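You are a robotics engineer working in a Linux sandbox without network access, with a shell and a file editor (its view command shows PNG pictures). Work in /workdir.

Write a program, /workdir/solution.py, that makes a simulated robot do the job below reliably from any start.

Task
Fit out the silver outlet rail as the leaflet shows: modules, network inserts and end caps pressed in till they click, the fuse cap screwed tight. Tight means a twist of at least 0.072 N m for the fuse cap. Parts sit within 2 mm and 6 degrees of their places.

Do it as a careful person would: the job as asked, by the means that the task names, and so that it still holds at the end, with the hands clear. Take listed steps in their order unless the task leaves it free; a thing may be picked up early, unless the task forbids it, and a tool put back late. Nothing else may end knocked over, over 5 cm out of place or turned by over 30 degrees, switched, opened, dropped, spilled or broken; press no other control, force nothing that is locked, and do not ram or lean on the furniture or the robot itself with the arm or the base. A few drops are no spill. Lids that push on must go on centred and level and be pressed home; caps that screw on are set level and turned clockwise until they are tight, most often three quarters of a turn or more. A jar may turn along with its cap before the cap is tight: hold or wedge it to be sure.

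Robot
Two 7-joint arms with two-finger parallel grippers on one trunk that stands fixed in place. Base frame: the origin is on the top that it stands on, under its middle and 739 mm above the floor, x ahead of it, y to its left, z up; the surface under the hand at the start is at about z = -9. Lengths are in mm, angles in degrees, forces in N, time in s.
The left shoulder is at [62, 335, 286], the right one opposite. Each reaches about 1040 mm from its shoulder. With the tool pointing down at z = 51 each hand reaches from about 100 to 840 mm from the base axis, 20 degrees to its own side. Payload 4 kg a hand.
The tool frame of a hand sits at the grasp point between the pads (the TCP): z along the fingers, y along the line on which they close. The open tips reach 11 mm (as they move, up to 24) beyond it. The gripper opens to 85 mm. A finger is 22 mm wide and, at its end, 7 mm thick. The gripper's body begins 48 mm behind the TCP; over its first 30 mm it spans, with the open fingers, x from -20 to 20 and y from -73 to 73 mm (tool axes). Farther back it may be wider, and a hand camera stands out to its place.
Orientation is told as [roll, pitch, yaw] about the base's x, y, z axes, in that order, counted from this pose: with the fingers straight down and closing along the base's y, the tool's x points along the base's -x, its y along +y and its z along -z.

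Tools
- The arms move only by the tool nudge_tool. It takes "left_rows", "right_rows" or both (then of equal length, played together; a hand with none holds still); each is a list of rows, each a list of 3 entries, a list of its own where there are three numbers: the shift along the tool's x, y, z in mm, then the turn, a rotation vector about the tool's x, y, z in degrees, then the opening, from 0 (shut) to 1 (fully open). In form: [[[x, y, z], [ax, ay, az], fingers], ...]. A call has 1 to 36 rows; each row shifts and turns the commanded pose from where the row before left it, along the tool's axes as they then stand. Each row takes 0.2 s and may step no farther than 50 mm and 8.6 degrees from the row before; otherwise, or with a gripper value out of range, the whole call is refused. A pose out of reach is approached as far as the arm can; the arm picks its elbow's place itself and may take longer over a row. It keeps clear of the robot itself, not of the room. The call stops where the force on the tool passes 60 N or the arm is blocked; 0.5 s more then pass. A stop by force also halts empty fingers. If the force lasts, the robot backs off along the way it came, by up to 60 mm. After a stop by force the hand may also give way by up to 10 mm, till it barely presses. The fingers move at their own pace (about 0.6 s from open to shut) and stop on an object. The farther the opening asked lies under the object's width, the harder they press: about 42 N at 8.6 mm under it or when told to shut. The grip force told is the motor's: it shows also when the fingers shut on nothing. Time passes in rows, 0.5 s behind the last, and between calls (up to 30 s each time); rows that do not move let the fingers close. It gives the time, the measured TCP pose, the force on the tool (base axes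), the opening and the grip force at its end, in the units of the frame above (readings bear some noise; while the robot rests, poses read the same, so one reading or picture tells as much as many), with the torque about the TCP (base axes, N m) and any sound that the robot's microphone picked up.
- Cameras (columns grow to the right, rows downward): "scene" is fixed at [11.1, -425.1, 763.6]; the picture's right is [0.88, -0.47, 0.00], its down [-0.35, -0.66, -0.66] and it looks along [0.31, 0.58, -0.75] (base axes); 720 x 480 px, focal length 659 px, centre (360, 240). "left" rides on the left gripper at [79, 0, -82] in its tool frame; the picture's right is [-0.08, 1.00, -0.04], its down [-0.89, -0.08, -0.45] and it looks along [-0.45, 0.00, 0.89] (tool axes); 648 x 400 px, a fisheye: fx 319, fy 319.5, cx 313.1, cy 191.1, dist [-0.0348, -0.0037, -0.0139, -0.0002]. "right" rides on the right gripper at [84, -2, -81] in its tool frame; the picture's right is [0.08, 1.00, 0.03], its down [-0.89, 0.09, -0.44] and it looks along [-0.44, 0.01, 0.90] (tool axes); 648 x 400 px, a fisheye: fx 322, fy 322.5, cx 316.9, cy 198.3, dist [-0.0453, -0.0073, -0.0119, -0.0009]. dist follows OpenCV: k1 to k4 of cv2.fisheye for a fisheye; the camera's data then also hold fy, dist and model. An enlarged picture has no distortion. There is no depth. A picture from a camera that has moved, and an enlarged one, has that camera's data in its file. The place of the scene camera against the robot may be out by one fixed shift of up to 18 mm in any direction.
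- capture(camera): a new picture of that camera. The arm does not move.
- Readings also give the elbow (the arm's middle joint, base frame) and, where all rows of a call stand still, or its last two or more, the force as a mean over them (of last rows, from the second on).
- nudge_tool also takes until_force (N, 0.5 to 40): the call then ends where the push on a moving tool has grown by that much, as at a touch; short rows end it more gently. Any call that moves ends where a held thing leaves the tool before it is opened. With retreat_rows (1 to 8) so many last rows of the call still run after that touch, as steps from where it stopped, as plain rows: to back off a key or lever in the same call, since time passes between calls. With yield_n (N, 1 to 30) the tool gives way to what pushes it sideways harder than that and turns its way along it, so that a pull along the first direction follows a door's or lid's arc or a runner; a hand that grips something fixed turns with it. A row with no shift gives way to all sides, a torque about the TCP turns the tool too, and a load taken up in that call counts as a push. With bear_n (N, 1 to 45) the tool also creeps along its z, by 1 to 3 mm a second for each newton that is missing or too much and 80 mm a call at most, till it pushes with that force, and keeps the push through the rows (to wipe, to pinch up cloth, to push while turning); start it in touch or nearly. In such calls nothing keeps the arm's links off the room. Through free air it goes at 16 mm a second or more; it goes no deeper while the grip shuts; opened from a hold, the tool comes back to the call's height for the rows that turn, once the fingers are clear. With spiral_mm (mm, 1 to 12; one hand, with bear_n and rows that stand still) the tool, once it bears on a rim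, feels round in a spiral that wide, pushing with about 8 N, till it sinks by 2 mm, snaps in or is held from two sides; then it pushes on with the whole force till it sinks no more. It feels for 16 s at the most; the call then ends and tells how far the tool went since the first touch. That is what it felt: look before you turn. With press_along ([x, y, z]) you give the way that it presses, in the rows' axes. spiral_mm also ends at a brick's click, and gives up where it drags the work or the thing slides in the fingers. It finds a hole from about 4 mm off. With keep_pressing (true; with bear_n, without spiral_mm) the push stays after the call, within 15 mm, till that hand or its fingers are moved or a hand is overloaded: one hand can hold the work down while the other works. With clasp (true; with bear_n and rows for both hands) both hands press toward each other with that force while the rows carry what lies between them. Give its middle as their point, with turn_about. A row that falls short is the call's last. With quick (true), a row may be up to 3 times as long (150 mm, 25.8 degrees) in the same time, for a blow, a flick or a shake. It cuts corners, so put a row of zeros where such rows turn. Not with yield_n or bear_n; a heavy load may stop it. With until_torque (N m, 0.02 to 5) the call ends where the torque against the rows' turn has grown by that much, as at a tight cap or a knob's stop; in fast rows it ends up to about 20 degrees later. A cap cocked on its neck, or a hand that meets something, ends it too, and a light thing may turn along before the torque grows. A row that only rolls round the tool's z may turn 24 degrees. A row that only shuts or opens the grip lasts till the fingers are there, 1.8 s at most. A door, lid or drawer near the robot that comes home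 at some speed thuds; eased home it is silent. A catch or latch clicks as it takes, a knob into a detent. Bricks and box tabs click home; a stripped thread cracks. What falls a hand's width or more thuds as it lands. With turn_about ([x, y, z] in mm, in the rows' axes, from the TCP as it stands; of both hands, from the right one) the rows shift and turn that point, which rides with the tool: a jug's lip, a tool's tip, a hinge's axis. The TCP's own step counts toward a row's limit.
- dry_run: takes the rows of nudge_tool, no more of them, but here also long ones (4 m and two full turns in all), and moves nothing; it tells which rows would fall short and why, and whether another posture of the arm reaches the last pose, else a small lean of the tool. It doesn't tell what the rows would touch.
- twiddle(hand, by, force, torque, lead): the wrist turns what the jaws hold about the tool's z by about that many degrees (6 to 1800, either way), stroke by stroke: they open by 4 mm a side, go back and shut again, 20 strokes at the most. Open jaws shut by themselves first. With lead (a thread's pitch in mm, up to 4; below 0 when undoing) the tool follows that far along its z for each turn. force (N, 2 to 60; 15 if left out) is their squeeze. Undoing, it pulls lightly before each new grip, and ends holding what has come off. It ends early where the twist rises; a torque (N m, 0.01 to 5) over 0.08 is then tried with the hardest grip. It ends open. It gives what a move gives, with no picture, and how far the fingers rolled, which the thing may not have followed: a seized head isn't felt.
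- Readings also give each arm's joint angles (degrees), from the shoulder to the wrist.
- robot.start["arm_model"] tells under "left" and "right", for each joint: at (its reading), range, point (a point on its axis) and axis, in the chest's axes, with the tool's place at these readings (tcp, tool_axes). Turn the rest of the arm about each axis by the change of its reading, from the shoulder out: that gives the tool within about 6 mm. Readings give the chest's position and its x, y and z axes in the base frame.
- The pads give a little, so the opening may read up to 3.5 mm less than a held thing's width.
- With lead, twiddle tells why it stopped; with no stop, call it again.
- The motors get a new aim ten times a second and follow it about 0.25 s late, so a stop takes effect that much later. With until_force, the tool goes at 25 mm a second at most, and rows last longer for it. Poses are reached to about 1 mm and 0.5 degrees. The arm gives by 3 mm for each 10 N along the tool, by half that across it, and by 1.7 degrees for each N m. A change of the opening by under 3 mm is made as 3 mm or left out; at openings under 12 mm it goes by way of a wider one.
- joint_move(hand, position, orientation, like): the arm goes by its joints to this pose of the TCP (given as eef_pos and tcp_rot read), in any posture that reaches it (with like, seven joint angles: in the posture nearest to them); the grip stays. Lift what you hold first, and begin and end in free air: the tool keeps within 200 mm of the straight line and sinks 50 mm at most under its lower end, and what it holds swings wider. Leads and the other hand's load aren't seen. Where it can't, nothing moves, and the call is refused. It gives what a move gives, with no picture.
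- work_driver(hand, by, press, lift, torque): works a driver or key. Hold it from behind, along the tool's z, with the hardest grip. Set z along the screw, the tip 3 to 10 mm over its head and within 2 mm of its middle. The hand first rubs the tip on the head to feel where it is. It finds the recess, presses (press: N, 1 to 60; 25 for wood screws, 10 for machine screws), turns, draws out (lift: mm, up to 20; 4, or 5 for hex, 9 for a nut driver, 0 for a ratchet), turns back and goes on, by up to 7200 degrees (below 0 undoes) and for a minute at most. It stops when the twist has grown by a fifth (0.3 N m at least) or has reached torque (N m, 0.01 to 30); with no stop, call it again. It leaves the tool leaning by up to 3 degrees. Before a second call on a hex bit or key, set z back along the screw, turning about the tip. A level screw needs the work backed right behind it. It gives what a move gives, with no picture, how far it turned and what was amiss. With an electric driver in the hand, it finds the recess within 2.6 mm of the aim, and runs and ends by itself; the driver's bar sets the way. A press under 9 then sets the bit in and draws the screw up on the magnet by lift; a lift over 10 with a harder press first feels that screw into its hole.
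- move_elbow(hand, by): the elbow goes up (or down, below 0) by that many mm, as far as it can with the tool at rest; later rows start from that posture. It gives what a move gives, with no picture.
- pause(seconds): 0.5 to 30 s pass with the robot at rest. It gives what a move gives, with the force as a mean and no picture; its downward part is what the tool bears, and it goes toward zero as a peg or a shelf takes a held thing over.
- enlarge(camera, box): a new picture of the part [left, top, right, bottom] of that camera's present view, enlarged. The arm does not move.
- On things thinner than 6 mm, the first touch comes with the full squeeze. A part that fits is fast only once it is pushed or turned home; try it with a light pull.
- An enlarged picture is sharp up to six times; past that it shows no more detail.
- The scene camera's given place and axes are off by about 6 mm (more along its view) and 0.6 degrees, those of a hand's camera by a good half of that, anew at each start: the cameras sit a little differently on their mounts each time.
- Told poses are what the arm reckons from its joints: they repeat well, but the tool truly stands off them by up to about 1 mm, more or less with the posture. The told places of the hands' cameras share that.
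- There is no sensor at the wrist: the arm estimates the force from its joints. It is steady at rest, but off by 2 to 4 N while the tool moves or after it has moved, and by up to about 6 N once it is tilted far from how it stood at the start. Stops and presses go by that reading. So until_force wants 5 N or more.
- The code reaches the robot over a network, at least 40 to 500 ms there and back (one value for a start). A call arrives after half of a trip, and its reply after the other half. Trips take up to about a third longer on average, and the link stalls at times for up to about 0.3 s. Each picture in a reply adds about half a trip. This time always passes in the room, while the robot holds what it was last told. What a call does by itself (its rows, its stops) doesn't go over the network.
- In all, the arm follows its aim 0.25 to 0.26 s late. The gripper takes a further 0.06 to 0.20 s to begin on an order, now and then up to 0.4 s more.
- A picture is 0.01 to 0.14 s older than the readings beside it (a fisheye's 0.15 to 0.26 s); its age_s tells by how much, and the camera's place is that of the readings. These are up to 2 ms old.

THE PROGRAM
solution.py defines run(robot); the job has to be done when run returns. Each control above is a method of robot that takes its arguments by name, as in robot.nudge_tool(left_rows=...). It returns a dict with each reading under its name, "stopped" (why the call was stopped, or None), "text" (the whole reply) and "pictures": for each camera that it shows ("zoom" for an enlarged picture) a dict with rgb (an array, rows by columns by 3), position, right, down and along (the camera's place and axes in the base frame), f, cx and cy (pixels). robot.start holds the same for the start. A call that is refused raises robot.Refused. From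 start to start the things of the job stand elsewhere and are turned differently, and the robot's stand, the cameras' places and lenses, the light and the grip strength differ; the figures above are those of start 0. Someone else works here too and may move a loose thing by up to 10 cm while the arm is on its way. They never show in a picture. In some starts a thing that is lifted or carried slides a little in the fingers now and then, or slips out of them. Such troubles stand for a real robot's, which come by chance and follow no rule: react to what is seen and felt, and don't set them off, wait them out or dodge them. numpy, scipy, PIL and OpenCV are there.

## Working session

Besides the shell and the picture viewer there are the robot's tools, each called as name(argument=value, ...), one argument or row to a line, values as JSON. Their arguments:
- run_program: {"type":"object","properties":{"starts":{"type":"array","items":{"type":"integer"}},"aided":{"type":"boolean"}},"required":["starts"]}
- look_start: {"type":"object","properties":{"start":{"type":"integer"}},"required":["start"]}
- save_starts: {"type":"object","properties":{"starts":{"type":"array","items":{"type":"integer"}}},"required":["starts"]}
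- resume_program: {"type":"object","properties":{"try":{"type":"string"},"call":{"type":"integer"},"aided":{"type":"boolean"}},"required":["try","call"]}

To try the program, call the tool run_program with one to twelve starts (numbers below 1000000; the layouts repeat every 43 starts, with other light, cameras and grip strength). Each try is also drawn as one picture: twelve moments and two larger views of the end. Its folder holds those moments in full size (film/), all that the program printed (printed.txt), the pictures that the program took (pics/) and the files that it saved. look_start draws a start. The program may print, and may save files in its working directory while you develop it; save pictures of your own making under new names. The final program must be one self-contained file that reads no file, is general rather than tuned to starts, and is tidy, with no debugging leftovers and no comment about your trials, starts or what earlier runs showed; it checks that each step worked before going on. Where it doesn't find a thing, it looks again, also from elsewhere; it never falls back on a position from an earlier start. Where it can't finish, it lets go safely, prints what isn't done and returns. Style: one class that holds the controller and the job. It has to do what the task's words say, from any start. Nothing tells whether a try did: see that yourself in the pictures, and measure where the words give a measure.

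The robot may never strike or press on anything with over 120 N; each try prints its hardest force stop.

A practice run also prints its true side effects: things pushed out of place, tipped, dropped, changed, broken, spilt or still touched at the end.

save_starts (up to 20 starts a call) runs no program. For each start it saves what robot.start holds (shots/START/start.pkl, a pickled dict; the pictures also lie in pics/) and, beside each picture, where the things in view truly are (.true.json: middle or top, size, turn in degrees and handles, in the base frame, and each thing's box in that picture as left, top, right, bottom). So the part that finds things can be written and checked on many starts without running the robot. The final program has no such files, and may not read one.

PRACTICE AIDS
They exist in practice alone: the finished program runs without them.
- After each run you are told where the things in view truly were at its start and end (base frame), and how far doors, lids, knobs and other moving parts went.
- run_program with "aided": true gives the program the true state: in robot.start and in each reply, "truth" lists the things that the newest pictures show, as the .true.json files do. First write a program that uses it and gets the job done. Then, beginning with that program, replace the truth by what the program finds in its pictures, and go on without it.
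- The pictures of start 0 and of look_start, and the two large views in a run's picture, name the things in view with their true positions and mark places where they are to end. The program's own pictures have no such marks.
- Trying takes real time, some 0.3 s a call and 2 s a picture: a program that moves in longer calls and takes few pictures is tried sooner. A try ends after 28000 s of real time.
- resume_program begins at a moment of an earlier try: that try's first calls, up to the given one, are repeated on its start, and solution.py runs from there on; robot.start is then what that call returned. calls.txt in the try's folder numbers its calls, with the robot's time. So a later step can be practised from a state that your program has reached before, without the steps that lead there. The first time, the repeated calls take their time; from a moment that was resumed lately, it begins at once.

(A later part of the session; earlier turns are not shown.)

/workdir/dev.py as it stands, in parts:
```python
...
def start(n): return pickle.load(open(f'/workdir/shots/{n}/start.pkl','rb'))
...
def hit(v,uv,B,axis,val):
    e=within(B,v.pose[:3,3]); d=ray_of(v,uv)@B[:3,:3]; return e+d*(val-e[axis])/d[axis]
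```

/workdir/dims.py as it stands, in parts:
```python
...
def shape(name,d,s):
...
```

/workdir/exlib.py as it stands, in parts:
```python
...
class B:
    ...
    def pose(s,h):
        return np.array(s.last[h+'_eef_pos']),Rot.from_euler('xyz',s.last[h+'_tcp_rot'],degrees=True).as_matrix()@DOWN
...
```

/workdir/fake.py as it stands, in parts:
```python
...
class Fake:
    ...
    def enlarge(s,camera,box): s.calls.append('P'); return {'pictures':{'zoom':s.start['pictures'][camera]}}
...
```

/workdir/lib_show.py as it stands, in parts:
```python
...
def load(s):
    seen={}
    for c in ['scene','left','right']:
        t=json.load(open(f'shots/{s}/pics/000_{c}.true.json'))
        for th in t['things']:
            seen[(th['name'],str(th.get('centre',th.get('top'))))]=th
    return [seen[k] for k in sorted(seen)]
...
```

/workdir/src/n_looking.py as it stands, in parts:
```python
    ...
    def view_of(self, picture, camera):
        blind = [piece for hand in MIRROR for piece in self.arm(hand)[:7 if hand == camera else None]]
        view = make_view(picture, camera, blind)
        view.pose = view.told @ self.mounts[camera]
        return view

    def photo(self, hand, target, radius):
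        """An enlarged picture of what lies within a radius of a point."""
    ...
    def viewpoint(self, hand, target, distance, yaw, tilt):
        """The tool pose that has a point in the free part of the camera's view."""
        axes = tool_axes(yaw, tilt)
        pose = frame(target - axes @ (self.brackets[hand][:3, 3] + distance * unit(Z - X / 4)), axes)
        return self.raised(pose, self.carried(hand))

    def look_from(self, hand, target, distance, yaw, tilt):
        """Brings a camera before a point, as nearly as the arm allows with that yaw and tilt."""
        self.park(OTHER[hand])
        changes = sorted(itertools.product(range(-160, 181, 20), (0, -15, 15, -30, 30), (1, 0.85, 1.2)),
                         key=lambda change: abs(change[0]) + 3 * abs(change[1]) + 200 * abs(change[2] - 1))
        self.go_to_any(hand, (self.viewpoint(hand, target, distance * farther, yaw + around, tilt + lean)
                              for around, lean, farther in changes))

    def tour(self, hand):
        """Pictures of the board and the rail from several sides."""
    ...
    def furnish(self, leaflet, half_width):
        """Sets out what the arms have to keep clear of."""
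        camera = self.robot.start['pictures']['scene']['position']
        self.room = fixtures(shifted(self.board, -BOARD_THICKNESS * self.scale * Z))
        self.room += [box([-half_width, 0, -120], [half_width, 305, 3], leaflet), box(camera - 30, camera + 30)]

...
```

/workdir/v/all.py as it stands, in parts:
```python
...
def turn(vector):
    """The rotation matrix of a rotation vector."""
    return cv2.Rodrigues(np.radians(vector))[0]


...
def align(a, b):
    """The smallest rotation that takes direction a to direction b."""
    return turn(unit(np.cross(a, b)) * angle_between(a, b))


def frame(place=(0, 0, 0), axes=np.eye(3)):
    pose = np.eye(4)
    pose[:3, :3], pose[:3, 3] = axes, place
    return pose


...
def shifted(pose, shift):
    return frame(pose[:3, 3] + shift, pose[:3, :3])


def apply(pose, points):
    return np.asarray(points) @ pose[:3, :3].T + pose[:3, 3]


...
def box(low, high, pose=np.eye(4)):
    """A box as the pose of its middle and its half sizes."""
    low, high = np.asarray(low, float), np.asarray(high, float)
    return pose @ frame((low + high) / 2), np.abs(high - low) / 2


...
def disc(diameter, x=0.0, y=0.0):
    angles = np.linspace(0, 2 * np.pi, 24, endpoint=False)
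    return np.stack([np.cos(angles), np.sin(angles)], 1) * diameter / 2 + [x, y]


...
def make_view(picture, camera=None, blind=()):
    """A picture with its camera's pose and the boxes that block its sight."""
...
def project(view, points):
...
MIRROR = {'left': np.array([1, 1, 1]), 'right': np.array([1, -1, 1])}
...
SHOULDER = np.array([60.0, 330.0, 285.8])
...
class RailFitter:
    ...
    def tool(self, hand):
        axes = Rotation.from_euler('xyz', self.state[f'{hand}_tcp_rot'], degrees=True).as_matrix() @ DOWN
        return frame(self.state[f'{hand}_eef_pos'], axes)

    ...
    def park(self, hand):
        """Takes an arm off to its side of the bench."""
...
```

```bash
cd /workdir && cat src/d_arm.py src/e_room.py src/m_controller.py src/n_looking.py
```

```text
# ---------------------------------------------------------------------------------------------
# The arms. Joint angles come as rows of seven, many postures at a time.
# ---------------------------------------------------------------------------------------------

MIRROR = {'left': np.array([1, 1, 1]), 'right': np.array([1, -1, 1])}
OTHER = {'left': 'right', 'right': 'left'}
SENSES = {'left': np.array([-1, 1, 1, 1, 1, 1, 1]), 'right': np.array([1, 1, -1, 1, -1, 1, -1])}
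JOINT_RANGE = np.array([175, 126, 175, 145, 175, 117, 175])
JOINT_RESERVE = np.array([7, 7, 7, 3, 7, 5, 7])
SHOULDER = np.array([60.0, 330.0, 285.8])
UPPER_ARM, FOREARM, HAND = 420.8, 314.3, 309.5
LINKS = [(Z, [0, 5.4, 0]), (Y, [0, 6.4, UPPER_ARM / 2]), (Z, [0, -6.4, UPPER_ARM / 2]), (Y, [0, -6.4, FOREARM]),
         (Z, [0, 0, 0]), (Y, [0, 0, 0]), (Z, [0, 0, HAND])]
HALF_TURN = np.diag([-1.0, -1.0, 1.0])
WIDEST = 85.0


def tip_reach(opening):
    """How far the fingertips stand out beyond the TCP."""
    return np.sqrt(57.5 ** 2 - (opening / 2 - 5.7) ** 2) - 33


def gripper_boxes(opening):
    """A hand in its tool frame: the two pads, the fingers behind them, the body and the camera."""
    tip, half = tip_reach(opening), opening / 2
    fingers = [(11, half, half + 7.5, tip, tip - 38), (14, half - 2, half + 24, tip - 33, tip - 48),
               (20, half - 12, half + 33, tip - 44, -92)]
    return [box([-x, side * inner, front], [x, side * outer, back])
            for x, inner, outer, front, back in fingers for side in (-1, 1)] + [
        box([-30, -38, -62], [30, 38, -100]), box([-38, -38, -100], [38, 38, -300]),
        box([-56, -15, -85], [-32, 15, -123]), box([60, -24, -76], [105, 24, -122]),
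        box([38, -47, -143], [82, 47, -167])]


def spins(axis, angles):
    return Rotation.from_rotvec(np.outer(angles, axis), degrees=True).as_matrix()


def arm_chain(hand, joints):
    """For each posture, the joints' places and axes and the tool's pose."""
    place, axes = np.tile(SHOULDER * MIRROR[hand], (len(joints), 1)), np.eye(3)
    pivots, hinges = [], []
    for (axis, link), angles in zip(LINKS, (joints * SENSES[hand]).T):
        axes = axes @ spins(axis, angles)
        pivots.append(place)
        hinges.append(axes @ axis)
        place = place + axes @ (link * MIRROR[hand])
    tools = np.tile(np.eye(4), (len(joints), 1, 1))
    tools[:, :3, :3], tools[:, :3, 3] = axes @ HALF_TURN, place
    return np.stack(pivots, 1), np.stack(hinges, 1) * SENSES[hand][:, None], tools


def follow(hand, joints, pose):
    """The postures that reach a nearby pose with the least joint motion, and which of them do."""
    for _ in range(3):
        pivots, hinges, tools = arm_chain(hand, joints)
        miss = np.hstack([(pose - tools)[:, :3, 3] / 300,
                          Rotation.from_matrix(pose[:3, :3] @ tools[:, :3, :3].swapaxes(1, 2)).as_rotvec()])
        rates = np.concatenate([np.cross(hinges, tools[:, None, :3, 3] - pivots) / 300, hinges], 2)
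        step = rates @ np.linalg.solve(rates.swapaxes(1, 2) @ rates + 1e-4 * np.eye(6), miss[..., None])
        joints = joints + np.degrees(step[..., 0]).clip(-25, 25)
    return joints, np.abs(miss).max(1) < 0.005


def postures_for(hand, pose):
    """Postures that about reach a pose, with the elbow all around its circle."""
    wrist = pose[:3, 3] - HAND * pose[:3, 2] - SHOULDER * MIRROR[hand]
    span = np.linalg.norm(wrist)
    if not 245 < span < 715:
        return np.zeros((0, 7))
    bend = np.degrees(np.arccos((span ** 2 - UPPER_ARM ** 2 - FOREARM ** 2) / (2 * UPPER_ARM * FOREARM)))
    rise = np.degrees(np.arccos((span ** 2 + UPPER_ARM ** 2 - FOREARM ** 2) / (2 * UPPER_ARM * span)))
    aim = turn(Z * np.degrees(np.arctan2(wrist[1], wrist[0]))) @ turn(Y * angle_between(Z, wrist))
    upper = aim @ spins(Z, np.arange(-105, 106, 10)) @ turn(Y * -rise)
    rest = (upper @ turn(Y * bend)).swapaxes(1, 2) @ pose[:3, :3] @ HALF_TURN

    def both_ways(matrices):
        angles = Rotation.from_matrix(matrices).as_euler('ZYZ', degrees=True)
        return angles, (angles * [1, -1, 1] + [360, 180, 360]) % 360 - 180

    return np.vstack([np.column_stack([shoulder, np.full(len(upper), bend), hand_end])
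                      for shoulder in both_ways(upper) for hand_end in both_ways(rest)]) * SENSES[hand]


def leeway(hand, joints, obstacles, carried):
    """For each posture, what there is to spare around the arm, around the hand and in the joints.

    carried is the boxes that ride with the tool. The figures are scaled to be about as worrying
    as so many mm at the elbow.
    """
    pivots, _, tools = arm_chain(hand, joints)
    shoulder, elbow, wrist, tip = pivots[:, 1], pivots[:, 3], pivots[:, 4], tools[:, :3, 3]
    balls = [(elbow, 85), (wrist, 72)]
    balls += [(shoulder + (elbow - shoulder) * share, 68) for share in (0.4, 0.55, 0.7, 0.85)]
    balls += [(elbow + (wrist - elbow) * share, 64) for share in (0.2, 0.35, 0.5, 0.65, 0.8)]
    balls += [(wrist + (tip - wrist) * share, 55) for share in (0.2, 0.4, 0.6)]
    signs = np.array(list(itertools.product((-1, 1), repeat=3)))
    corners = np.vstack([apply(middle, signs * half) for middle, half in carried])
    corners = corners @ tools[:, :3, :3].swapaxes(1, 2) + tip[:, None]
    centres, radii = zip(*balls)
    return np.column_stack([(distance_to(obstacles, np.stack(centres, 1)) - radii).min(1),
                            8 * distance_to(obstacles, corners).min(1),
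                            3 * (JOINT_RANGE - JOINT_RESERVE - np.abs(joints)).min(1), 3 * (joints[:, 3] - 25)])


def track(hand, joints, poses, gauge):
    """Of postures about at the first pose, those that can go on through the rest, and their leeway."""
    starts, spare = None, np.full(len(joints), 1e3)
    for pose in [poses[0]] + [step for a, b in itertools.pairwise(poses) for step in poses_between(a, b, 40, 10)]:
        if len(joints) == 0:
            return joints, spare
        joints, reached = follow(hand, joints, pose)
        spare = np.minimum(spare, gauge(joints))
        good = reached & (spare >= 0)
        starts, joints, spare = (joints if starts is None else starts)[good], joints[good], spare[good]
    return starts, spare


def arm_boxes(hand, joints, opening):
    """The boxes that an arm fills in one posture."""
    pivots, _, tools = arm_chain(hand, joints[None])
    boxes = placed(gripper_boxes(opening), tools[0])
    for start, end, radius in ((pivots[0, 1], pivots[0, 3], 55), (pivots[0, 3], pivots[0, 4], 48)):
        boxes.append(box([-radius] * 3, [radius, radius, np.linalg.norm(end - start) + radius],
                         frame(start, align(Z, end - start))))
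    return boxes


def find_way(start, goals, is_free, random):
    """Postures with free straight lines between them, from start to one of the goals, or None."""
    def open_line(a, b):
        return is_free(np.linspace(a, b, int(np.abs(a - b).max() / 2.5) + 2)).all()

    def branch(tree, index):
        return [] if index is None else branch(tree, tree[index][1]) + [tree[index][0]]

    def attach(tree, posture):
        order = np.argsort([np.linalg.norm((node - posture)[:6]) for node, _ in tree])
        parent = next((index for index in order[:3] if open_line(tree[index][0], posture)), None)
        if parent is not None:
            tree.append((posture, parent))
        return parent is not None

    for goal in goals:
        if open_line(start, goal):
            return [start, goal]
    trees = [(start, None)], [(goal, None) for goal in goals]
    for scatter in np.linspace(8, 70, 30):
        ends = goals[random.integers(len(goals), size=80)]
        samples = start + (ends - start) * random.random((80, 1)) + random.normal(0, scatter, (80, 7))
        for posture in samples[is_free(samples)][:10]:
            if all([attach(tree, posture) for tree in trees]):
                way = branch(trees[0], -1) + branch(trees[1], -1)[-2::-1]
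                for index in range(len(way) - 2, 0, -1):
                    if open_line(way[index - 1], way[index + 1]):
                        del way[index]
                return way
    return None

def fixtures(bench):
    """The bench, its shelf and walls, the shirt beside the board, and the robot's stand.

    The bench's frame lies on its top, under the board's middle.
    """
    spans = [([-1500, -1200, -200], [900, 400, -1]), ([-1500, -41, 705], [900, 400, 800]),
             ([690, -900, 0], [900, 900, 1200]), ([-1500, 395, 0], [900, 600, 1200]),
             ([305, -160, 0], [580, 170, 60]), ([335, -120, 0], [560, 140, 145])]
    stand = [box([-20, -20, 0], [20, 20, 1200]), box([-95, -55, 0], [95, 55, 130])]
    stand += [box((SHOULDER - [50, 50, 290]) * side, (SHOULDER + [50, 50, 45]) * side) for side in MIRROR.values()]
    return [box(low, high, bench) for low, high in spans] + stand

class Setback(Exception):
    """A step did not work out."""


class RailFitter:
    def __init__(self, robot):
        self.robot, self.state = robot, robot.start
        self.random = np.random.default_rng(0)
        self.asked = dict.fromkeys(MIRROR, WIDEST)
        self.load = {hand: [] for hand in MIRROR}
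        self.room, self.ceiling = [], 100.0
        self.parked = set()
        self.mounts = {camera: np.eye(4) for camera in ('scene', 'left', 'right')}
        self.brackets = {hand: inverse(self.tool(hand)) @ make_view(robot.start['pictures'][hand]).told
                         for hand in MIRROR}

    # ----- The controller -----

    def tool(self, hand):
        axes = Rotation.from_euler('xyz', self.state[f'{hand}_tcp_rot'], degrees=True).as_matrix() @ DOWN
        return frame(self.state[f'{hand}_eef_pos'], axes)

    def joints(self, hand):
        return np.array(self.state[f'{hand}_joint angles'], float)

    def opening(self, hand):
        return self.state[f'{hand}_opening']

    def force(self, hand):
        return np.array(self.state[f'{hand}_contact_force'], float)

    def arm(self, hand):
        return arm_boxes(hand, self.joints(hand), self.opening(hand))

    def carried(self, hand):
        return gripper_boxes(self.opening(hand)) + self.load[hand]

    def command(self, control, **arguments):
        try:
            self.state = {**self.state, **getattr(self.robot, control)(**arguments)}
        except self.robot.Refused as refusal:
            raise Setback(f'{control} was refused: {refusal}') from refusal
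        return self.state['stopped']

    def play(self, hand, rows, **options):
        """Sends rows of a shift and a turn each. Tells why the robot stopped early, if it did."""
        rows = [[list(map(float, shift)), list(map(float, spin)), float(self.asked[hand] / WIDEST)]
                for shift, spin in rows]
        for first in range(0, len(rows), 36):
            if self.command('nudge_tool', **{f'{hand}_rows': rows[first:first + 36]}, **options):
                break
        return self.state['stopped']

    def steer(self, hand, poses, step=35.0, **options):
        """Moves the tool in straight lines through poses."""
        here, rows = self.tool(hand), []
        for pose in poses:
            for ahead in poses_between(here, pose, step, 8.0):
                change, here = inverse(here) @ ahead, ahead
                rows.append((change[:3, 3], turn_of(change[:3, :3])))
        return self.play(hand, rows, **options)

    def stay(self, hand, rows=1, **options):
        return self.play(hand, [(np.zeros(3), np.zeros(3))] * rows, **options)

    def set_fingers(self, hand, opening):
        self.asked[hand] = float(np.clip(opening, 0, WIDEST))
        self.stay(hand)

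    def move(self, hand, poses, step=35.0):
        """A move that is meant to go through."""
        stopped = self.steer(hand, poses, step)
        if not stopped and max(apart(self.tool(hand), poses[-1])) > 2:
            stopped = self.steer(hand, poses[-1:], step)
        if stopped or max(apart(self.tool(hand), poses[-1])) > 4:
            raise Setback(f'the {hand} hand did not arrive: {stopped}')

    def raised(self, pose, carried):
        """The pose lifted as far as needed to pass over everything on the board."""
        lowest = min(middle[2, 3] - np.abs(middle[2, :3]) @ half for middle, half in placed(carried, pose))
        return shifted(pose, Z * max(0.0, self.ceiling - lowest))

    def gauge(self, hand, obstacles, carried):
        """A function that tells the leeway of postures. An arm that stands too close may draw away."""
        start = self.joints(hand)
        owed = np.minimum(leeway(hand, start[None], obstacles, carried), 0) - 3

        def spare(joints):
            least = np.minimum(owed + 0.5 * np.abs(joints - start)[:, :6].max(1, keepdims=True), 0)
            return (leeway(hand, joints, obstacles, carried) - least).min(1)

        return spare

    def postures(self, hand, poses, carried):
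        """The postures in which an arm can go through poses, the handiest first."""
        joints, spare = track(hand, postures_for(hand, poses[0]), poses, self.gauge(hand, self.room, carried))
        effort = np.abs(joints - self.joints(hand)) @ [1, 1, 1, 1, 0.7, 0.7, 0.3]
        return joints[np.argsort(effort + 600 * (joints[:, [1, 5]] < 0).sum(1) - 3 * spare.clip(0, 30))]

    def travel(self, hand, poses):
        """Goes through free air to the first pose, in a posture that also suits the later ones."""
        self.parked.discard(hand)
        carried, obstacles = self.carried(hand), self.room + self.arm(OTHER[hand])
        here = self.tool(hand)
        above = self.raised(here, carried)
        route = [above] + [self.raised(pose, carried) for pose in poses_between(above, poses[0], 34, 7.9)]
        if len(track(hand, self.joints(hand)[None], [here] + route + poses, self.gauge(hand, obstacles, carried))[0]):
            self.move(hand, route)
            return
        if apart(here, above)[0] > 1:
            self.move(hand, [above])
        spare = self.gauge(hand, obstacles + [box([-900, -1200, -50], [1200, 1200, self.ceiling - 3])], carried)
        goals = self.postures(hand, route[-1:] + poses, carried)
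        way = len(goals) and find_way(self.joints(hand), goals, lambda joints: spare(joints) >= 0, self.random)
        if not way:
            raise Setback(f'the {hand} arm finds no way')
        for a, b in itertools.pairwise(way):
            stages = np.linspace(a, b, int(np.abs(b - a)[:6].max() / 45) + 2)[1:]
            for joints, pose in zip(stages, arm_chain(hand, stages)[2]):
                angles = Rotation.from_matrix(pose[:3, :3] @ DOWN).as_euler('xyz', degrees=True)
                if self.command('joint_move', hand=hand, position=pose[:3, 3].tolist(),
                                orientation=angles.tolist(), like=joints.tolist()):
                    raise Setback(f'the {hand} arm was stopped: {self.state["stopped"]}')

    def go_to_any(self, hand, poses):
        """Goes to the first of some poses that the arm can get to."""
        reachable = (pose for pose in poses if len(self.postures(hand, [pose], self.carried(hand))))
        for pose in itertools.islice(reachable, 4):
            with contextlib.suppress(Setback):
                return self.travel(hand, [pose])
        raise Setback(f'the {hand} arm cannot get there')

    def park(self, hand):
        """Takes an arm off to its side of the bench."""
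        if hand not in self.parked:
            side, here = -MIRROR[hand][1], self.tool(hand)
            places = apply(self.board, [[side * x, y, 230] for x in (510, 440) for y in (0, 100, 200, -150)])
            turns = sorted((tool_axes(yaw) for yaw in range(0, 360, 30)), key=lambda axes: apart(frame(axes=axes), here)[1])
            self.go_to_any(hand, [frame(place, axes) for place in places for axes in turns])
            self.parked.add(hand)
    # ----- Looking -----

    def view_of(self, picture, camera):
        blind = [piece for hand in MIRROR for piece in self.arm(hand)[:7 if hand == camera else None]]
        view = make_view(picture, camera, blind)
        view.pose = view.told @ self.mounts[camera]
        return view

    def photo(self, hand, target, radius):
        """An enlarged picture of what lies within a radius of a point."""
        whole = make_view(self.robot.start['pictures'][hand])
        whole.pose = self.tool(hand) @ self.brackets[hand] @ self.mounts[hand]
        rim = np.column_stack([disc(2 * radius), np.zeros(24)]) @ align(Z, whole.pose[:3, 3] - target).T
        pixels, size = project(whole, target + rim), np.array(whole.rgb.shape[1::-1])
        side = int(np.clip(np.ptp(pixels, axis=0).mean(), 70, size[1] - 40))
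        corner = np.clip(pixels.mean(0) - side / 2, 0, size - side).astype(int)
        reply = self.robot.enlarge(camera=hand, box=[*corner.tolist(), *(corner + side).tolist()])
        return self.view_of(reply['pictures']['zoom'], hand)

    def viewpoint(self, hand, target, distance, yaw, tilt):
        """The tool pose that has a point in the free part of the camera's view."""
        axes = tool_axes(yaw, tilt)
        pose = frame(target - axes @ (self.brackets[hand][:3, 3] + distance * unit(Z - X / 4)), axes)
        return self.raised(pose, self.carried(hand))

    def look_from(self, hand, target, distance, yaw, tilt):
        """Brings a camera before a point, as nearly as the arm allows with that yaw and tilt."""
        self.park(OTHER[hand])
        changes = sorted(itertools.product(range(-160, 181, 20), (0, -15, 15, -30, 30), (1, 0.85, 1.2)),
                         key=lambda change: abs(change[0]) + 3 * abs(change[1]) + 200 * abs(change[2] - 1))
        self.go_to_any(hand, (self.viewpoint(hand, target, distance * farther, yaw + around, tilt + lean)
                              for around, lean, farther in changes))

    def tour(self, hand):
        """Pictures of the board and the rail from several sides."""
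        side, facing, views = -MIRROR[hand][1], turn_of(self.board[:3, :3])[2] + 90, []
        halves = [([x, 35, 10], 190) for x in (-150, 150)]
        stations = [([side * 140, 10, 0], 340, side * 60, -5, halves),
                    ([side * 110, -75, 30], 170, side * 75, 40, None),
                    ([side * 90, 60, 0], 340, side * 170, 0, halves),
                    ([side * 20, -75, 30], 190, side * 175, -20, None),
                    ([side * 90, -75, 30], 170, side * 265, 0, None)]
        for aim, distance, yaw, tilt, shots in stations:
            with contextlib.suppress(Setback):
                self.look_from(hand, apply(self.board, aim), distance, facing + yaw, tilt)
                views += [self.photo(hand, apply(self.board, target), radius) for target, radius in shots or [(aim, 75)]]
        return views

    def furnish(self, leaflet, half_width):
        """Sets out what the arms have to keep clear of."""
        camera = self.robot.start['pictures']['scene']['position']
        self.room = fixtures(shifted(self.board, -BOARD_THICKNESS * self.scale * Z))
        self.room += [box([-half_width, 0, -120], [half_width, 305, 3], leaflet), box(camera - 30, camera + 30)]

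    def survey(self):
        views = [self.view_of(picture, camera) for camera, picture in self.robot.start['pictures'].items()]
        score, self.board, self.scale = find_board(views)
        self.furnish(self.board @ frame([0, 145, 0], turn(X * 60)), 320)
        self.ceiling = self.board[2, 3] + 70
        return views + self.tour('right') + self.tour('left')
```

```bash
cd /workdir && cat build.py dev.py fake.py trace.py t_survey.py lib_show.py
```

```text
"""build.py [dev file ...]: concatenates src/*.py and dev add-ons into solution.py"""
import glob,sys
parts=[open(f).read().strip('\n') for f in sorted(glob.glob('src/*.py'))]
text=''
for p in parts: text+=(('\n\n' if p.startswith('    ') else '\n\n\n') if text else '')+p
text+='\n'
for f in sys.argv[1:]: text+='\n\n'+open(f).read()
open('solution.py','w').write(text); compile(text,'solution.py','exec'); print(text.count('\n'),'lines')
import os
os.environ['OMP_NUM_THREADS']=os.environ['OPENBLAS_NUM_THREADS']='1'
import glob,pickle,time,sys
_t='\n\n'.join(open(_f).read() for _f in sorted(glob.glob('/workdir/src/*.py'))); open('/workdir/v/all.py','w').write(_t); exec(compile(_t,'/workdir/v/all.py','exec')); cv2.setNumThreads(1)
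from mont import mont
import lib_show
def start(n): return pickle.load(open(f'/workdir/shots/{n}/start.pkl','rb'))
def true_board(T):
    bd=[t for t in T if 'board' in t['name']][0]; s=bd['size'][0]/540
    return frame([*bd['centre'][:2],bd['foot_top_z'][0]+6*s],turn(Z*bd['yaw'])),s
np.set_printoptions(precision=2,suppress=True,linewidth=170)
def draw(sh,pose,v,im=None,col=(0,255,0),r=20):
    im=v.rgb[...,::-1].copy() if im is None else im
    P=apply(pose,sh.points); ok=facing_edges(sh,within(pose,v.pose[:3,3]))&in_sight(v,P)
    for u in project(v,P[ok]): cv2.circle(im,(int(u[0]*16),int(u[1]*16)),r,col,-1,cv2.LINE_AA,4)
    return im
def ray_of(v,uv):
    from scipy.optimize import least_squares
    f=lambda a: v.pose[:3,:3]@np.r_[a,1]
    return unit(f(least_squares(lambda a:project(v,v.pose[:3,3]+100*f(a))-uv,[.01,.01]).x))
def hit(v,uv,B,axis,val):
    e=within(B,v.pose[:3,3]); d=ray_of(v,uv)@B[:3,:3]; return e+d*(val-e[axis])/d[axis]
from dev import *
class Fake:
    class Refused(Exception): pass
    def __init__(s,n):
        s.start=start(n); s.q={h:np.array(s.start[h+'_joint angles']) for h in MIRROR}; s.op=dict.fromkeys(MIRROR,85.); s.t=0; s.calls=[]
    def reply(s):
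        r={'stopped':None,'text':'','time':s.t}
        for h in MIRROR:
            T=arm_chain(h,s.q[h][None])[2][0]
            r.update({h+'_eef_pos':T[:3,3].tolist(),h+'_tcp_rot':Rotation.from_matrix(T[:3,:3]@DOWN).as_euler('xyz',degrees=True).tolist(),h+'_joint angles':s.q[h].tolist(),h+'_opening':s.op[h],h+'_contact_force':[0,0,0]})
        return r
    def nudge_tool(s,left_rows=None,right_rows=None,**k):
        h='left' if left_rows else 'right'; T=arm_chain(h,s.q[h][None])[2][0]
        for a,b,c in left_rows or right_rows:
            T=T@frame(a,turn(np.array(b))); s.q[h]=follow(h,s.q[h][None],T)[0][0]; s.op[h]=c*85; s.t+=.2
        s.calls.append('n'); return s.reply()
    def enlarge(s,camera,box): s.calls.append('P'); return {'pictures':{'zoom':s.start['pictures'][camera]}}
    def joint_move(s,hand,position,orientation,like):
        s.t+=1+abs(s.q[hand]-like).max()/20; s.q[hand]=np.array(like); s.calls.append('j'); return s.reply()
def true_room(n):
    T=lib_show.load(n)+lib_show.load(n%43); B,s=true_board(T); L=[t for t in T if 'leaflet' in t['name']]
    room=fixtures(shifted(B,-6*s*Z))
    if L: room+=[box([-210,-5,0],[210,100,320],frame([*L[0]['centre'][:2],B[2,3]-6*s],turn(Z*L[0]['yaw']))@frame([0,-96,0],turn(X*-33)))]
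    return room,B,s
import pickle,time,sys
np.set_printoptions(precision=2,suppress=True,linewidth=200)
LOG=open('log.txt','w',buffering=1)
def log(*a): print(*a,file=LOG)
_command=RailFitter.command
CALLS=[0]
def command(self,control,**a):
    h=a.get('hand') or ('left' if 'left_rows' in a else 'right' if 'right_rows' in a else getattr(self,'_h','left')); self._h=h
    f=sys._getframe(1); names=[]
    while f and len(names)<6:
        if f.f_code.co_name not in('play','steer','stay','<lambda>'): names.append(f.f_code.co_name)
        f=f.f_back
    CALLS[0]+=1
    opts={k:(len(v) if k.endswith('rows') else v) for k,v in a.items() if k not in('hand','position','orientation','like','press_along')}
    try: r=_command(self,control,**a)
    except Setback as e:
        log('#%d REFUSED'%CALLS[0],control,h,e,np.round(a.get('like',0)),self.joints(h).round()); raise
    l=self.state
    extra=[x.split("; the commanded")[0].replace("the force on the tool changed by as much as was asked","touch")[:200] for x in l['text'].split('\n') if not x.startswith(('time','left_','right_','chest','left joints','right joints','stops so far','hardest'))]
    log('#%d %.0fs'%(CALLS[0],l['time']),'<'.join(names[:2]),control[:5],h[0],*['%s=%s'%(k.replace('left_','').replace('right_',''),v) for k,v in opts.items()],l[h+'_eef_pos'],l[h+'_tcp_rot'],'F',l[h+'_contact_force'],'op',l[h+'_opening'],
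        *(['q',self.joints(h).round().astype(int),'dq %.0f'%abs(self.joints(h)-a['like']).max()] if 'like' in a else []),*(['T',l[h+'_torque']] if control=='twiddle' or 'until_torque' in a else []),extra or '')
    return r
RailFitter.command=command
def true_board(T):
    bd=[t for t in T if 'board' in t['name']][0]; s=bd['size'][0]/540
    return frame([*bd['centre'][:2],bd['foot_top_z'][0]+6*s],turn(Z*bd['yaw'])),s
def run(robot):
    b=RailFitter(robot); T={}
    def note(r):
        for t in r.get('truth',[]): T[(t['name'],str(t.get('centre')))]=dict(t,at=b.state['time'])
    note(robot.start); e=robot.enlarge
    def enl(**k): r=e(**k); note(r); return r
    robot.enlarge=enl
    views=b.survey()
    for v in views: v.cache={}
    pickle.dump((views,list(T.values()),b.board,b.scale),open('survey.pkl','wb'))
import json,sys,glob
def load(s):
    seen={}
    for c in ['scene','left','right']:
        t=json.load(open(f'shots/{s}/pics/000_{c}.true.json'))
        for th in t['things']:
            seen[(th['name'],str(th.get('centre',th.get('top'))))]=th
    return [seen[k] for k in sorted(seen)]
if __name__=='__main__':
  for s in sys.argv[1:]:
    print('start',s)
    for th in load(s):
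        print('  %-22s'%th['name'],*[b if a in('centre','size','yaw','tilt','foot_top_z') else (a,b) for a,b in th.items() if a not in('name','box')])
```

```bash
cd /workdir; python lib_show.py 0; cat mont.py; cat t_phys.py t_up2.py
```

```text
start 0
  black switch module    [307.0, 76.0, 13.0] [28.0, 49.0, 34.0] -56.0 0 [-4.0, 30.0]
  blue end cap           [291.0, 221.0, 5.0] [17.0, 49.0, 39.0] -13.0 90 [-4.0, 14.0]
  blue end cap           [401.0, -143.0, 16.0] [17.0, 49.0, 39.0] 90.0 0 [-4.0, 35.0]
  fuse cap               [441.0, -68.0, 3.0] [22.0, 22.0, 25.0] 81.0 0 [-9.0, 16.0]
  green charger module   [297.0, -63.0, 12.0] [28.0, 49.0, 31.0] -88.0 0 [-4.0, 27.0]
  grey fuse module       [411.0, 278.0, 10.0] [28.0, 49.0, 31.0] -119.0 11 [-11.0, 30.0]
  network insert         [281.0, -166.0, 3.0] [14.0, 16.0, 20.0] -160.0 90 [-4.0, 10.0]
  network insert         [349.0, -108.0, 3.0] [14.0, 16.0, 20.0] -55.0 90 [-4.0, 10.0]
  outlet kit board       [292.0, 45.0, -1.0] [509.0, 245.0, 17.0] -86.0 0 [-9.0, 8.0]
  outlet rail            [221.0, 41.0, 12.0] [322.0, 49.0, 32.0] -86.0 0 [-4.0, 28.0]
  outlet rail leaflet    [570.0, 167.0, 123.0] [420.0, 193.0, 265.0] -83.0 0 [-9.0, 256.0]
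  red backup module      [349.0, 286.0, 12.0] [42.0, 49.0, 31.0] -137.0 0 [-4.0, 27.0]
  teal data module       [383.0, 102.0, 12.0] [42.0, 49.0, 31.0] -171.0 0 [-4.0, 27.0]
  white mains module     [357.0, 2.0, 12.0] [42.0, 49.0, 31.0] -73.0 0 [-4.0, 27.0]
  white mains module     [422.0, 11.0, 11.0] [42.0, 49.0, 31.0] 135.0 12 [-11.0, 33.0]
  yellow video module    [343.0, 174.0, 12.0] [28.0, 49.0, 31.0] -54.0 0 [-4.0, 27.0]
import cv2,numpy as np,sys
def mont(files,out,cols=2,scale=1.0,gain=1.0):
    ims=[cv2.imread(f) if isinstance(f,str) else f for f in files]
    h=max(i.shape[0] for i in ims);w=max(i.shape[1] for i in ims)
    ims=[cv2.copyMakeBorder(i,0,h-i.shape[0],0,w-i.shape[1],cv2.BORDER_CONSTANT) for i in ims]
    while len(ims)%cols: ims.append(np.zeros_like(ims[0]))
    m=np.vstack([np.hstack(ims[i:i+cols]) for i in range(0,len(ims),cols)])
    if scale!=1: m=cv2.resize(m,None,fx=scale,fy=scale,interpolation=cv2.INTER_AREA if scale<1 else cv2.INTER_CUBIC)
    if gain!=1: m=np.clip(m*gain,0,255).astype(np.uint8)
    cv2.imwrite(out,m)
if __name__=='__main__':
    mont(sys.argv[5:],sys.argv[1],int(sys.argv[2]),float(sys.argv[3]),float(sys.argv[4]))
def run(robot):
    b=RailFitter(robot); T=robot.start['truth']; B,s=true_board(T); a=-86; Rb=B[:3,:3]; C=np.array([237.7,101.3,-3])
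    b.room=fixtures(shifted(B,-6*Z))+[box([-210,-5,0],[210,100,320],frame([604,76,-9],turn(Z*-95))@frame([0,-96,0],turn(X*-33)))]; b.ceiling=60
    def zoom(h): robot.enlarge(camera=h,box=[215,130,415,330]); CALLS[0]+=1
    def pick(h,p,yaw,w,z,R=None):
        P=frame([*p,z],tool_axes(yaw) if R is None else R); b.set_fingers(h,w+16); b.travel(h,[shifted(P,70*Z),P]); b.move(h,[P]); b.set_fingers(h,0); b.load[h]=[box([-20,-25,0],[20,25,48])]
    def put(h,x,yaw,ztop,w,y=0,full=True):
        p=C+Rb@[x*s,y*s,0]; P=frame([*p[:2],ztop],tool_axes(yaw))
        b.travel(h,[shifted(P,40*Z),shifted(P,-15*Z)]); b.move(h,[shifted(P,6*Z)]); b.stay(h); b.move(h,[shifted(P,5*Z)]); zoom(h)
        b.steer(h,[shifted(P,-40*Z)],step=2,until_force=8)
        b.stay(h,3)
        if full:
            if b.tool(h)[2,3]>ztop-8: b.stay(h,10,bear_n=8,spiral_mm=3)
            for f in (8,15,22,30,45): b.stay(h,6,bear_n=f)
            b.play(h,[([0,0,-b.force(h)[2]*.3],[0,0,0])])
        zoom(h); b.set_fingers(h,w+16); b.load[h]=[]; b.move(h,[frame([*p[:2],85],P[:3,:3])]); zoom(h)
        return frame([*p[:2],0],P[:3,:3])
    def press(h,P):
        b.set_fingers(h,0); b.move(h,[shifted(P,85*Z)]); b.steer(h,[shifted(P,20*Z)],step=3,until_force=6)
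        for i in range(16):
            b.play(h,[([0,0,1.5],[0,0,0])])
            if b.force(h)[2]>20: break
        b.move(h,[shifted(P,100*Z)]); b.set_fingers(h,60); zoom(h)
    b.travel('right',[frame([400,-330,220],tool_axes(45))]); h='left'
    pick(h,(459,331),164,30,30-9+23)
    P=put(h,-105,176,31+33+14,30)
    pick(h,(418,287),94,52,38-14+20)
    put(h,-161.8,86,21+41+6,52)
    pick(h,(431,-22),45,23,25-10+23)
    P=frame(P[:3,3],tool_axes(86)); b.travel(h,[shifted(P,110*Z),shifted(P,60*Z)]); b.move(h,[shifted(P,88*Z)]); zoom(h)
    b.steer(h,[shifted(P,30*Z)],step=2,until_force=6)
    if b.tool(h)[2,3]>77: b.stay(h,10,bear_n=6,spiral_mm=3)
    zoom(h); b.set_fingers(h,40); zoom(h); robot.enlarge(camera='scene',box=[230,150,380,250])
    for i in range(8):
        b.command('twiddle',hand=h,by=120,force=20,torque=0.1,lead=2); zoom(h)
        if 'twist' in b.state['text']: break
    b.set_fingers(h,0); b.stay(h,3,until_torque=1)
    for i in range(5): b.play(h,[([0,0,0],[0,0,1])]*2,until_torque=.15)
    b.set_fingers(h,40); robot.enlarge(camera='scene',box=[230,150,380,250])
from fake import *
V,B=pickle.load(open(sorted(glob.glob('runs/*_start2/up.pkl'))[-1],'rb')); B=shifted(B,-6*Z); ims=[]
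for v in V:
    im=v.rgb[...,::-1].copy(); print(within(B,v.pose[:3,3]))
    P=apply(B,[[x,y,z] for x in range(-700,701,100) for y,z in ((395,705),(395,500),(200,705),(-41,705))])
    for u in project(v,P[in_sight(v,P)]): cv2.circle(im,tuple(u.astype(int).tolist()),2,(0,255,0),-1)
    ims.append(im)
mont(ims,'v/a.png',2,1,1.3)
```

View /workdir/start0/pics/000_scene.png

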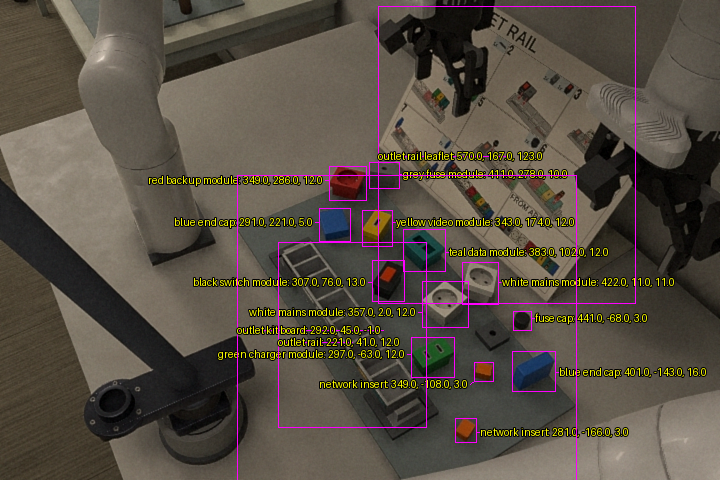

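```bash
cd /workdir && cat > t_up3.py <<'E'
from fake import *
V,B=pickle.load(open(sorted(glob.glob('runs/*_start2/up.pkl'))[-1],'rb')); B=shifted(B,-6*Z)
v=V[1]
print(hit(v,(394,140),B,2,705),hit(v,(522,170),B,2,705),hit(v,(522,170),B,1,395),hit(v,(530,135),B,1,395))
E
python t_up3.py; python t_up2.py; cat t_tour.py
```

```text
[529.91  42.34 705.  ] [520.75 431.92 705.  ] [405.55 395.   643.47] [429.18 395.   559.71]
[-137.17  101.78  290.68]
[-256.66  182.8   289.78]
[ 15.16 150.25 240.18]
from fake import *
for n in range(int(sys.argv[1]),43,2):
    f=Fake(n); b=RailFitter(f); _,b.board,b.scale=true_room(n); b.ceiling=70; t=time.time()
    b.furnish(b.board @ frame([0, 145, 0], turn(X * 60)), 320)
    k=[len(b.tour(h)) for h in ('right','left')]
    print(n,k,''.join(f.calls),'%.0fs t%.0f'%(time.time()-t,f.t),[int(f.q[h][1]) for h in MIRROR])
```

View /workdir/v/a.png

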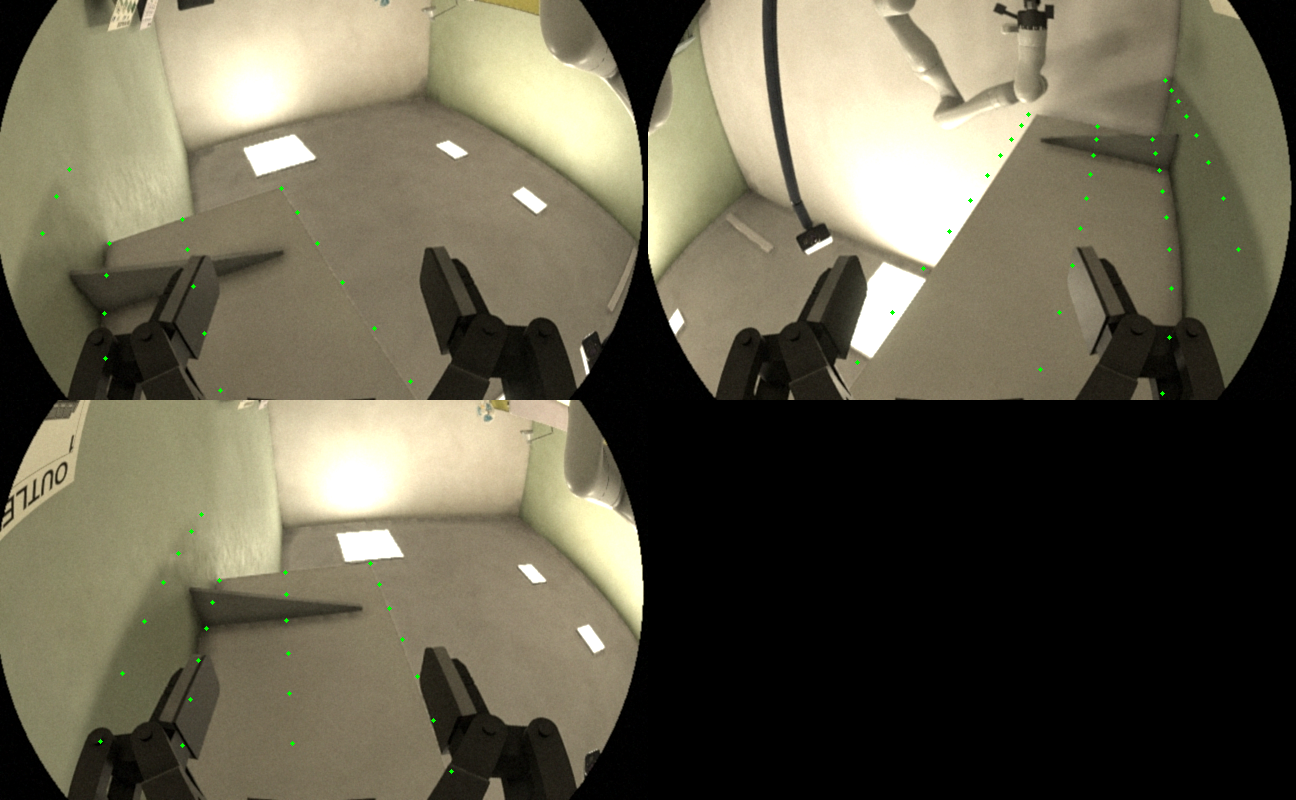

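```bash
cd /workdir && cat > src/e_room.py <<'E'

def fixtures(bench):
    """The bench, its walls, its shelf and brackets, the shirt beside the board, and the robot's stand.

    The bench's frame lies on its top, under the board's middle.
    """
    spans = [([-1500, -1200, -200], [900, 400, -1]), ([-1500, -41, 705], [900, 400, 800]),
             ([690, -900, 0], [900, 900, 1200]), ([-1500, 395, 0], [900, 600, 1200]),
             ([305, -160, 0], [580, 170, 60]), ([335, -120, 0], [560, 140, 145])]
    slope = bench @ frame([0, 20, 705], turn(X * -26))
    brackets = [box([x - 35, 0, 0], [x + 35, 460, 150], slope) for x in (-520, 520)]
    stand = [box([-20, -20, 0], [20, 20, 900]), box([-95, -55, 0], [95, 55, 130]), box([-40, -50, 770], [120, 50, 950])]
    stand += [box((SHOULDER - [50, 50, 290]) * side, (SHOULDER + [50, 50, 45]) * side) for side in MIRROR.values()]
    return [box(low, high, bench) for low, high in spans] + brackets + stand
E
python - <<'E'
import re
p='/workdir/src/n_looking.py'; t=open(p).read()
a=t.index('    def photo('); b=t.index('    def viewpoint(')
t=t[:a]+'''    def photo(self, camera, target, radius):
        """An enlarged picture of what lies within a radius of a point."""
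        whole = make_view(self.robot.start['pictures'][camera])
        told = whole.told if camera == 'scene' else self.tool(camera) @ self.brackets[camera]
        whole.pose = told @ self.mounts[camera]
        rim = np.column_stack([disc(2 * radius), np.zeros(24)]) @ align(Z, whole.pose[:3, 3] - target).T
        pixels, size = project(whole, target + rim), np.array(whole.rgb.shape[1::-1])
        side = int(np.clip(np.ptp(pixels, axis=0).mean(), 70, 460 if camera == 'scene' else 290))
        corner = np.clip(pixels.mean(0) - side / 2, 0, size - side).astype(int)
        reply = self.robot.enlarge(camera=camera, box=[*corner.tolist(), *(corner + side).tolist()])
        return self.view_of(reply['pictures']['zoom'], camera)

'''+t[b:]
a=t.index('        halves = '); b=t.index('    def furnish(')
t=t[:a]+'''        stations = [([side * 160, 20, 0], 340, 60, -5), ([side * 110, -75, 30], 170, 75, 40),
                    ([side * 10, 50, 0], 340, 120, 0), ([side * 20, -75, 30], 190, 175, -20),
                    ([side * 160, 60, 0], 340, 190, 0), ([side * 90, -75, 30], 170, 265, 0)]
        for aim, distance, yaw, tilt in stations:
            with contextlib.suppress(Setback):
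                self.look_from(hand, apply(self.board, aim), distance, facing + side * yaw, tilt)
                views.append(self.photo(hand, apply(self.board, aim), 0.47 * distance))
        return views

'''+t[b:]
t=t.replace("        return views + self.tour('right') + self.tour('left')","""        views += self.tour('right') + self.tour('left')
        self.park('left')
        return views + [self.photo('scene', apply(self.board, aim), radius)
                        for aim, radius in (([-150, 30, 0], 200), ([150, 30, 0], 200), ([0, 260, 110], 320))]""")
open(p,'w').write(t)
E
(python t_tour.py 0 > v/t0.txt & python t_tour.py 1 > v/t1.txt; wait); cat v/t0.txt v/t1.txt | cut -c1-150 | awk '{print $1,$2,$3,$5,$6,$7,$8}' | tr '\n' ';'; python build.py trace.py t_survey.py
```

```text
0 [6, 6] 26s t90 [81, -7];2 [6, 6] 2s t72 [73, 23];4 [6, 6] 1s t62 [29, 26];6 [6, 6] 1s t69 [19, 13];8 [6, 6] 1s t82 [22, 16];10 [6, 6] 1s t52 [64, 23];12 [6, 6] 1s t56 [74, 62];14 [6, 6] 3s t77 [25, 63];16 [6, 6] 6s t83 [79, 57];18 [6, 6] 6s t113 [78, 25];20 [6, 6] 1s t73 [70, 27];22 [6, 6] 3s t94 [79, 18];24 [6, 6] 2s t88 [22, 2];26 [6, 6] 3s t79 [18, 18];28 [6, 6] 1s t64 [21, 35];30 [6, 6] 3s t67 [11, 5];32 [6, 6] 2s t84 [72, 17];34 [6, 6] 8s t124 [78, 42];36 [6, 6] 1s t63 [20, -6];38 [6, 6] 1s t74 [77, 7];40 [6, 6] 4s t87 [81, 37];42 [6, 6] 10s t110 [27, 45];1 [6, 6] 1s t101 [18, 27];3 [6, 6] 4s t82 [82, 24];5 [6, 6] 1s t65 [75, 37];7 [6, 6] 3s t106 [74, 51];9 [6, 6] 2s t67 [79, 34];11 [6, 6] 1s t55 [19, 11];13 [6, 6] 3s t105 [17, 14];15 [6, 4] 153s t151 [-81, 67];17 [6, 6] 2s t77 [10, 29];19 [6, 6] 2s t70 [30, 47];21 [6, 6] 1s t69 [82, 28];23 [6, 6] 2s t45 [20, 18];25 [6, 6] 13s t70 [70, 21];27 [6, 6] 4s t68 [25, 20];29 [6, 6] 2s t61 [14, 3];31 [6, 6] 2s t61 [73, 14];33 [6, 6] 1s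 t55 [31, 32];35 [6, 6] 2s t58 [19, 15];37 [6, 6] 2s t82 [73, 42];39 [6, 6] 3s t90 [79, -29];41 [6, 6] 5s t100 [79, 63];976 lines
```

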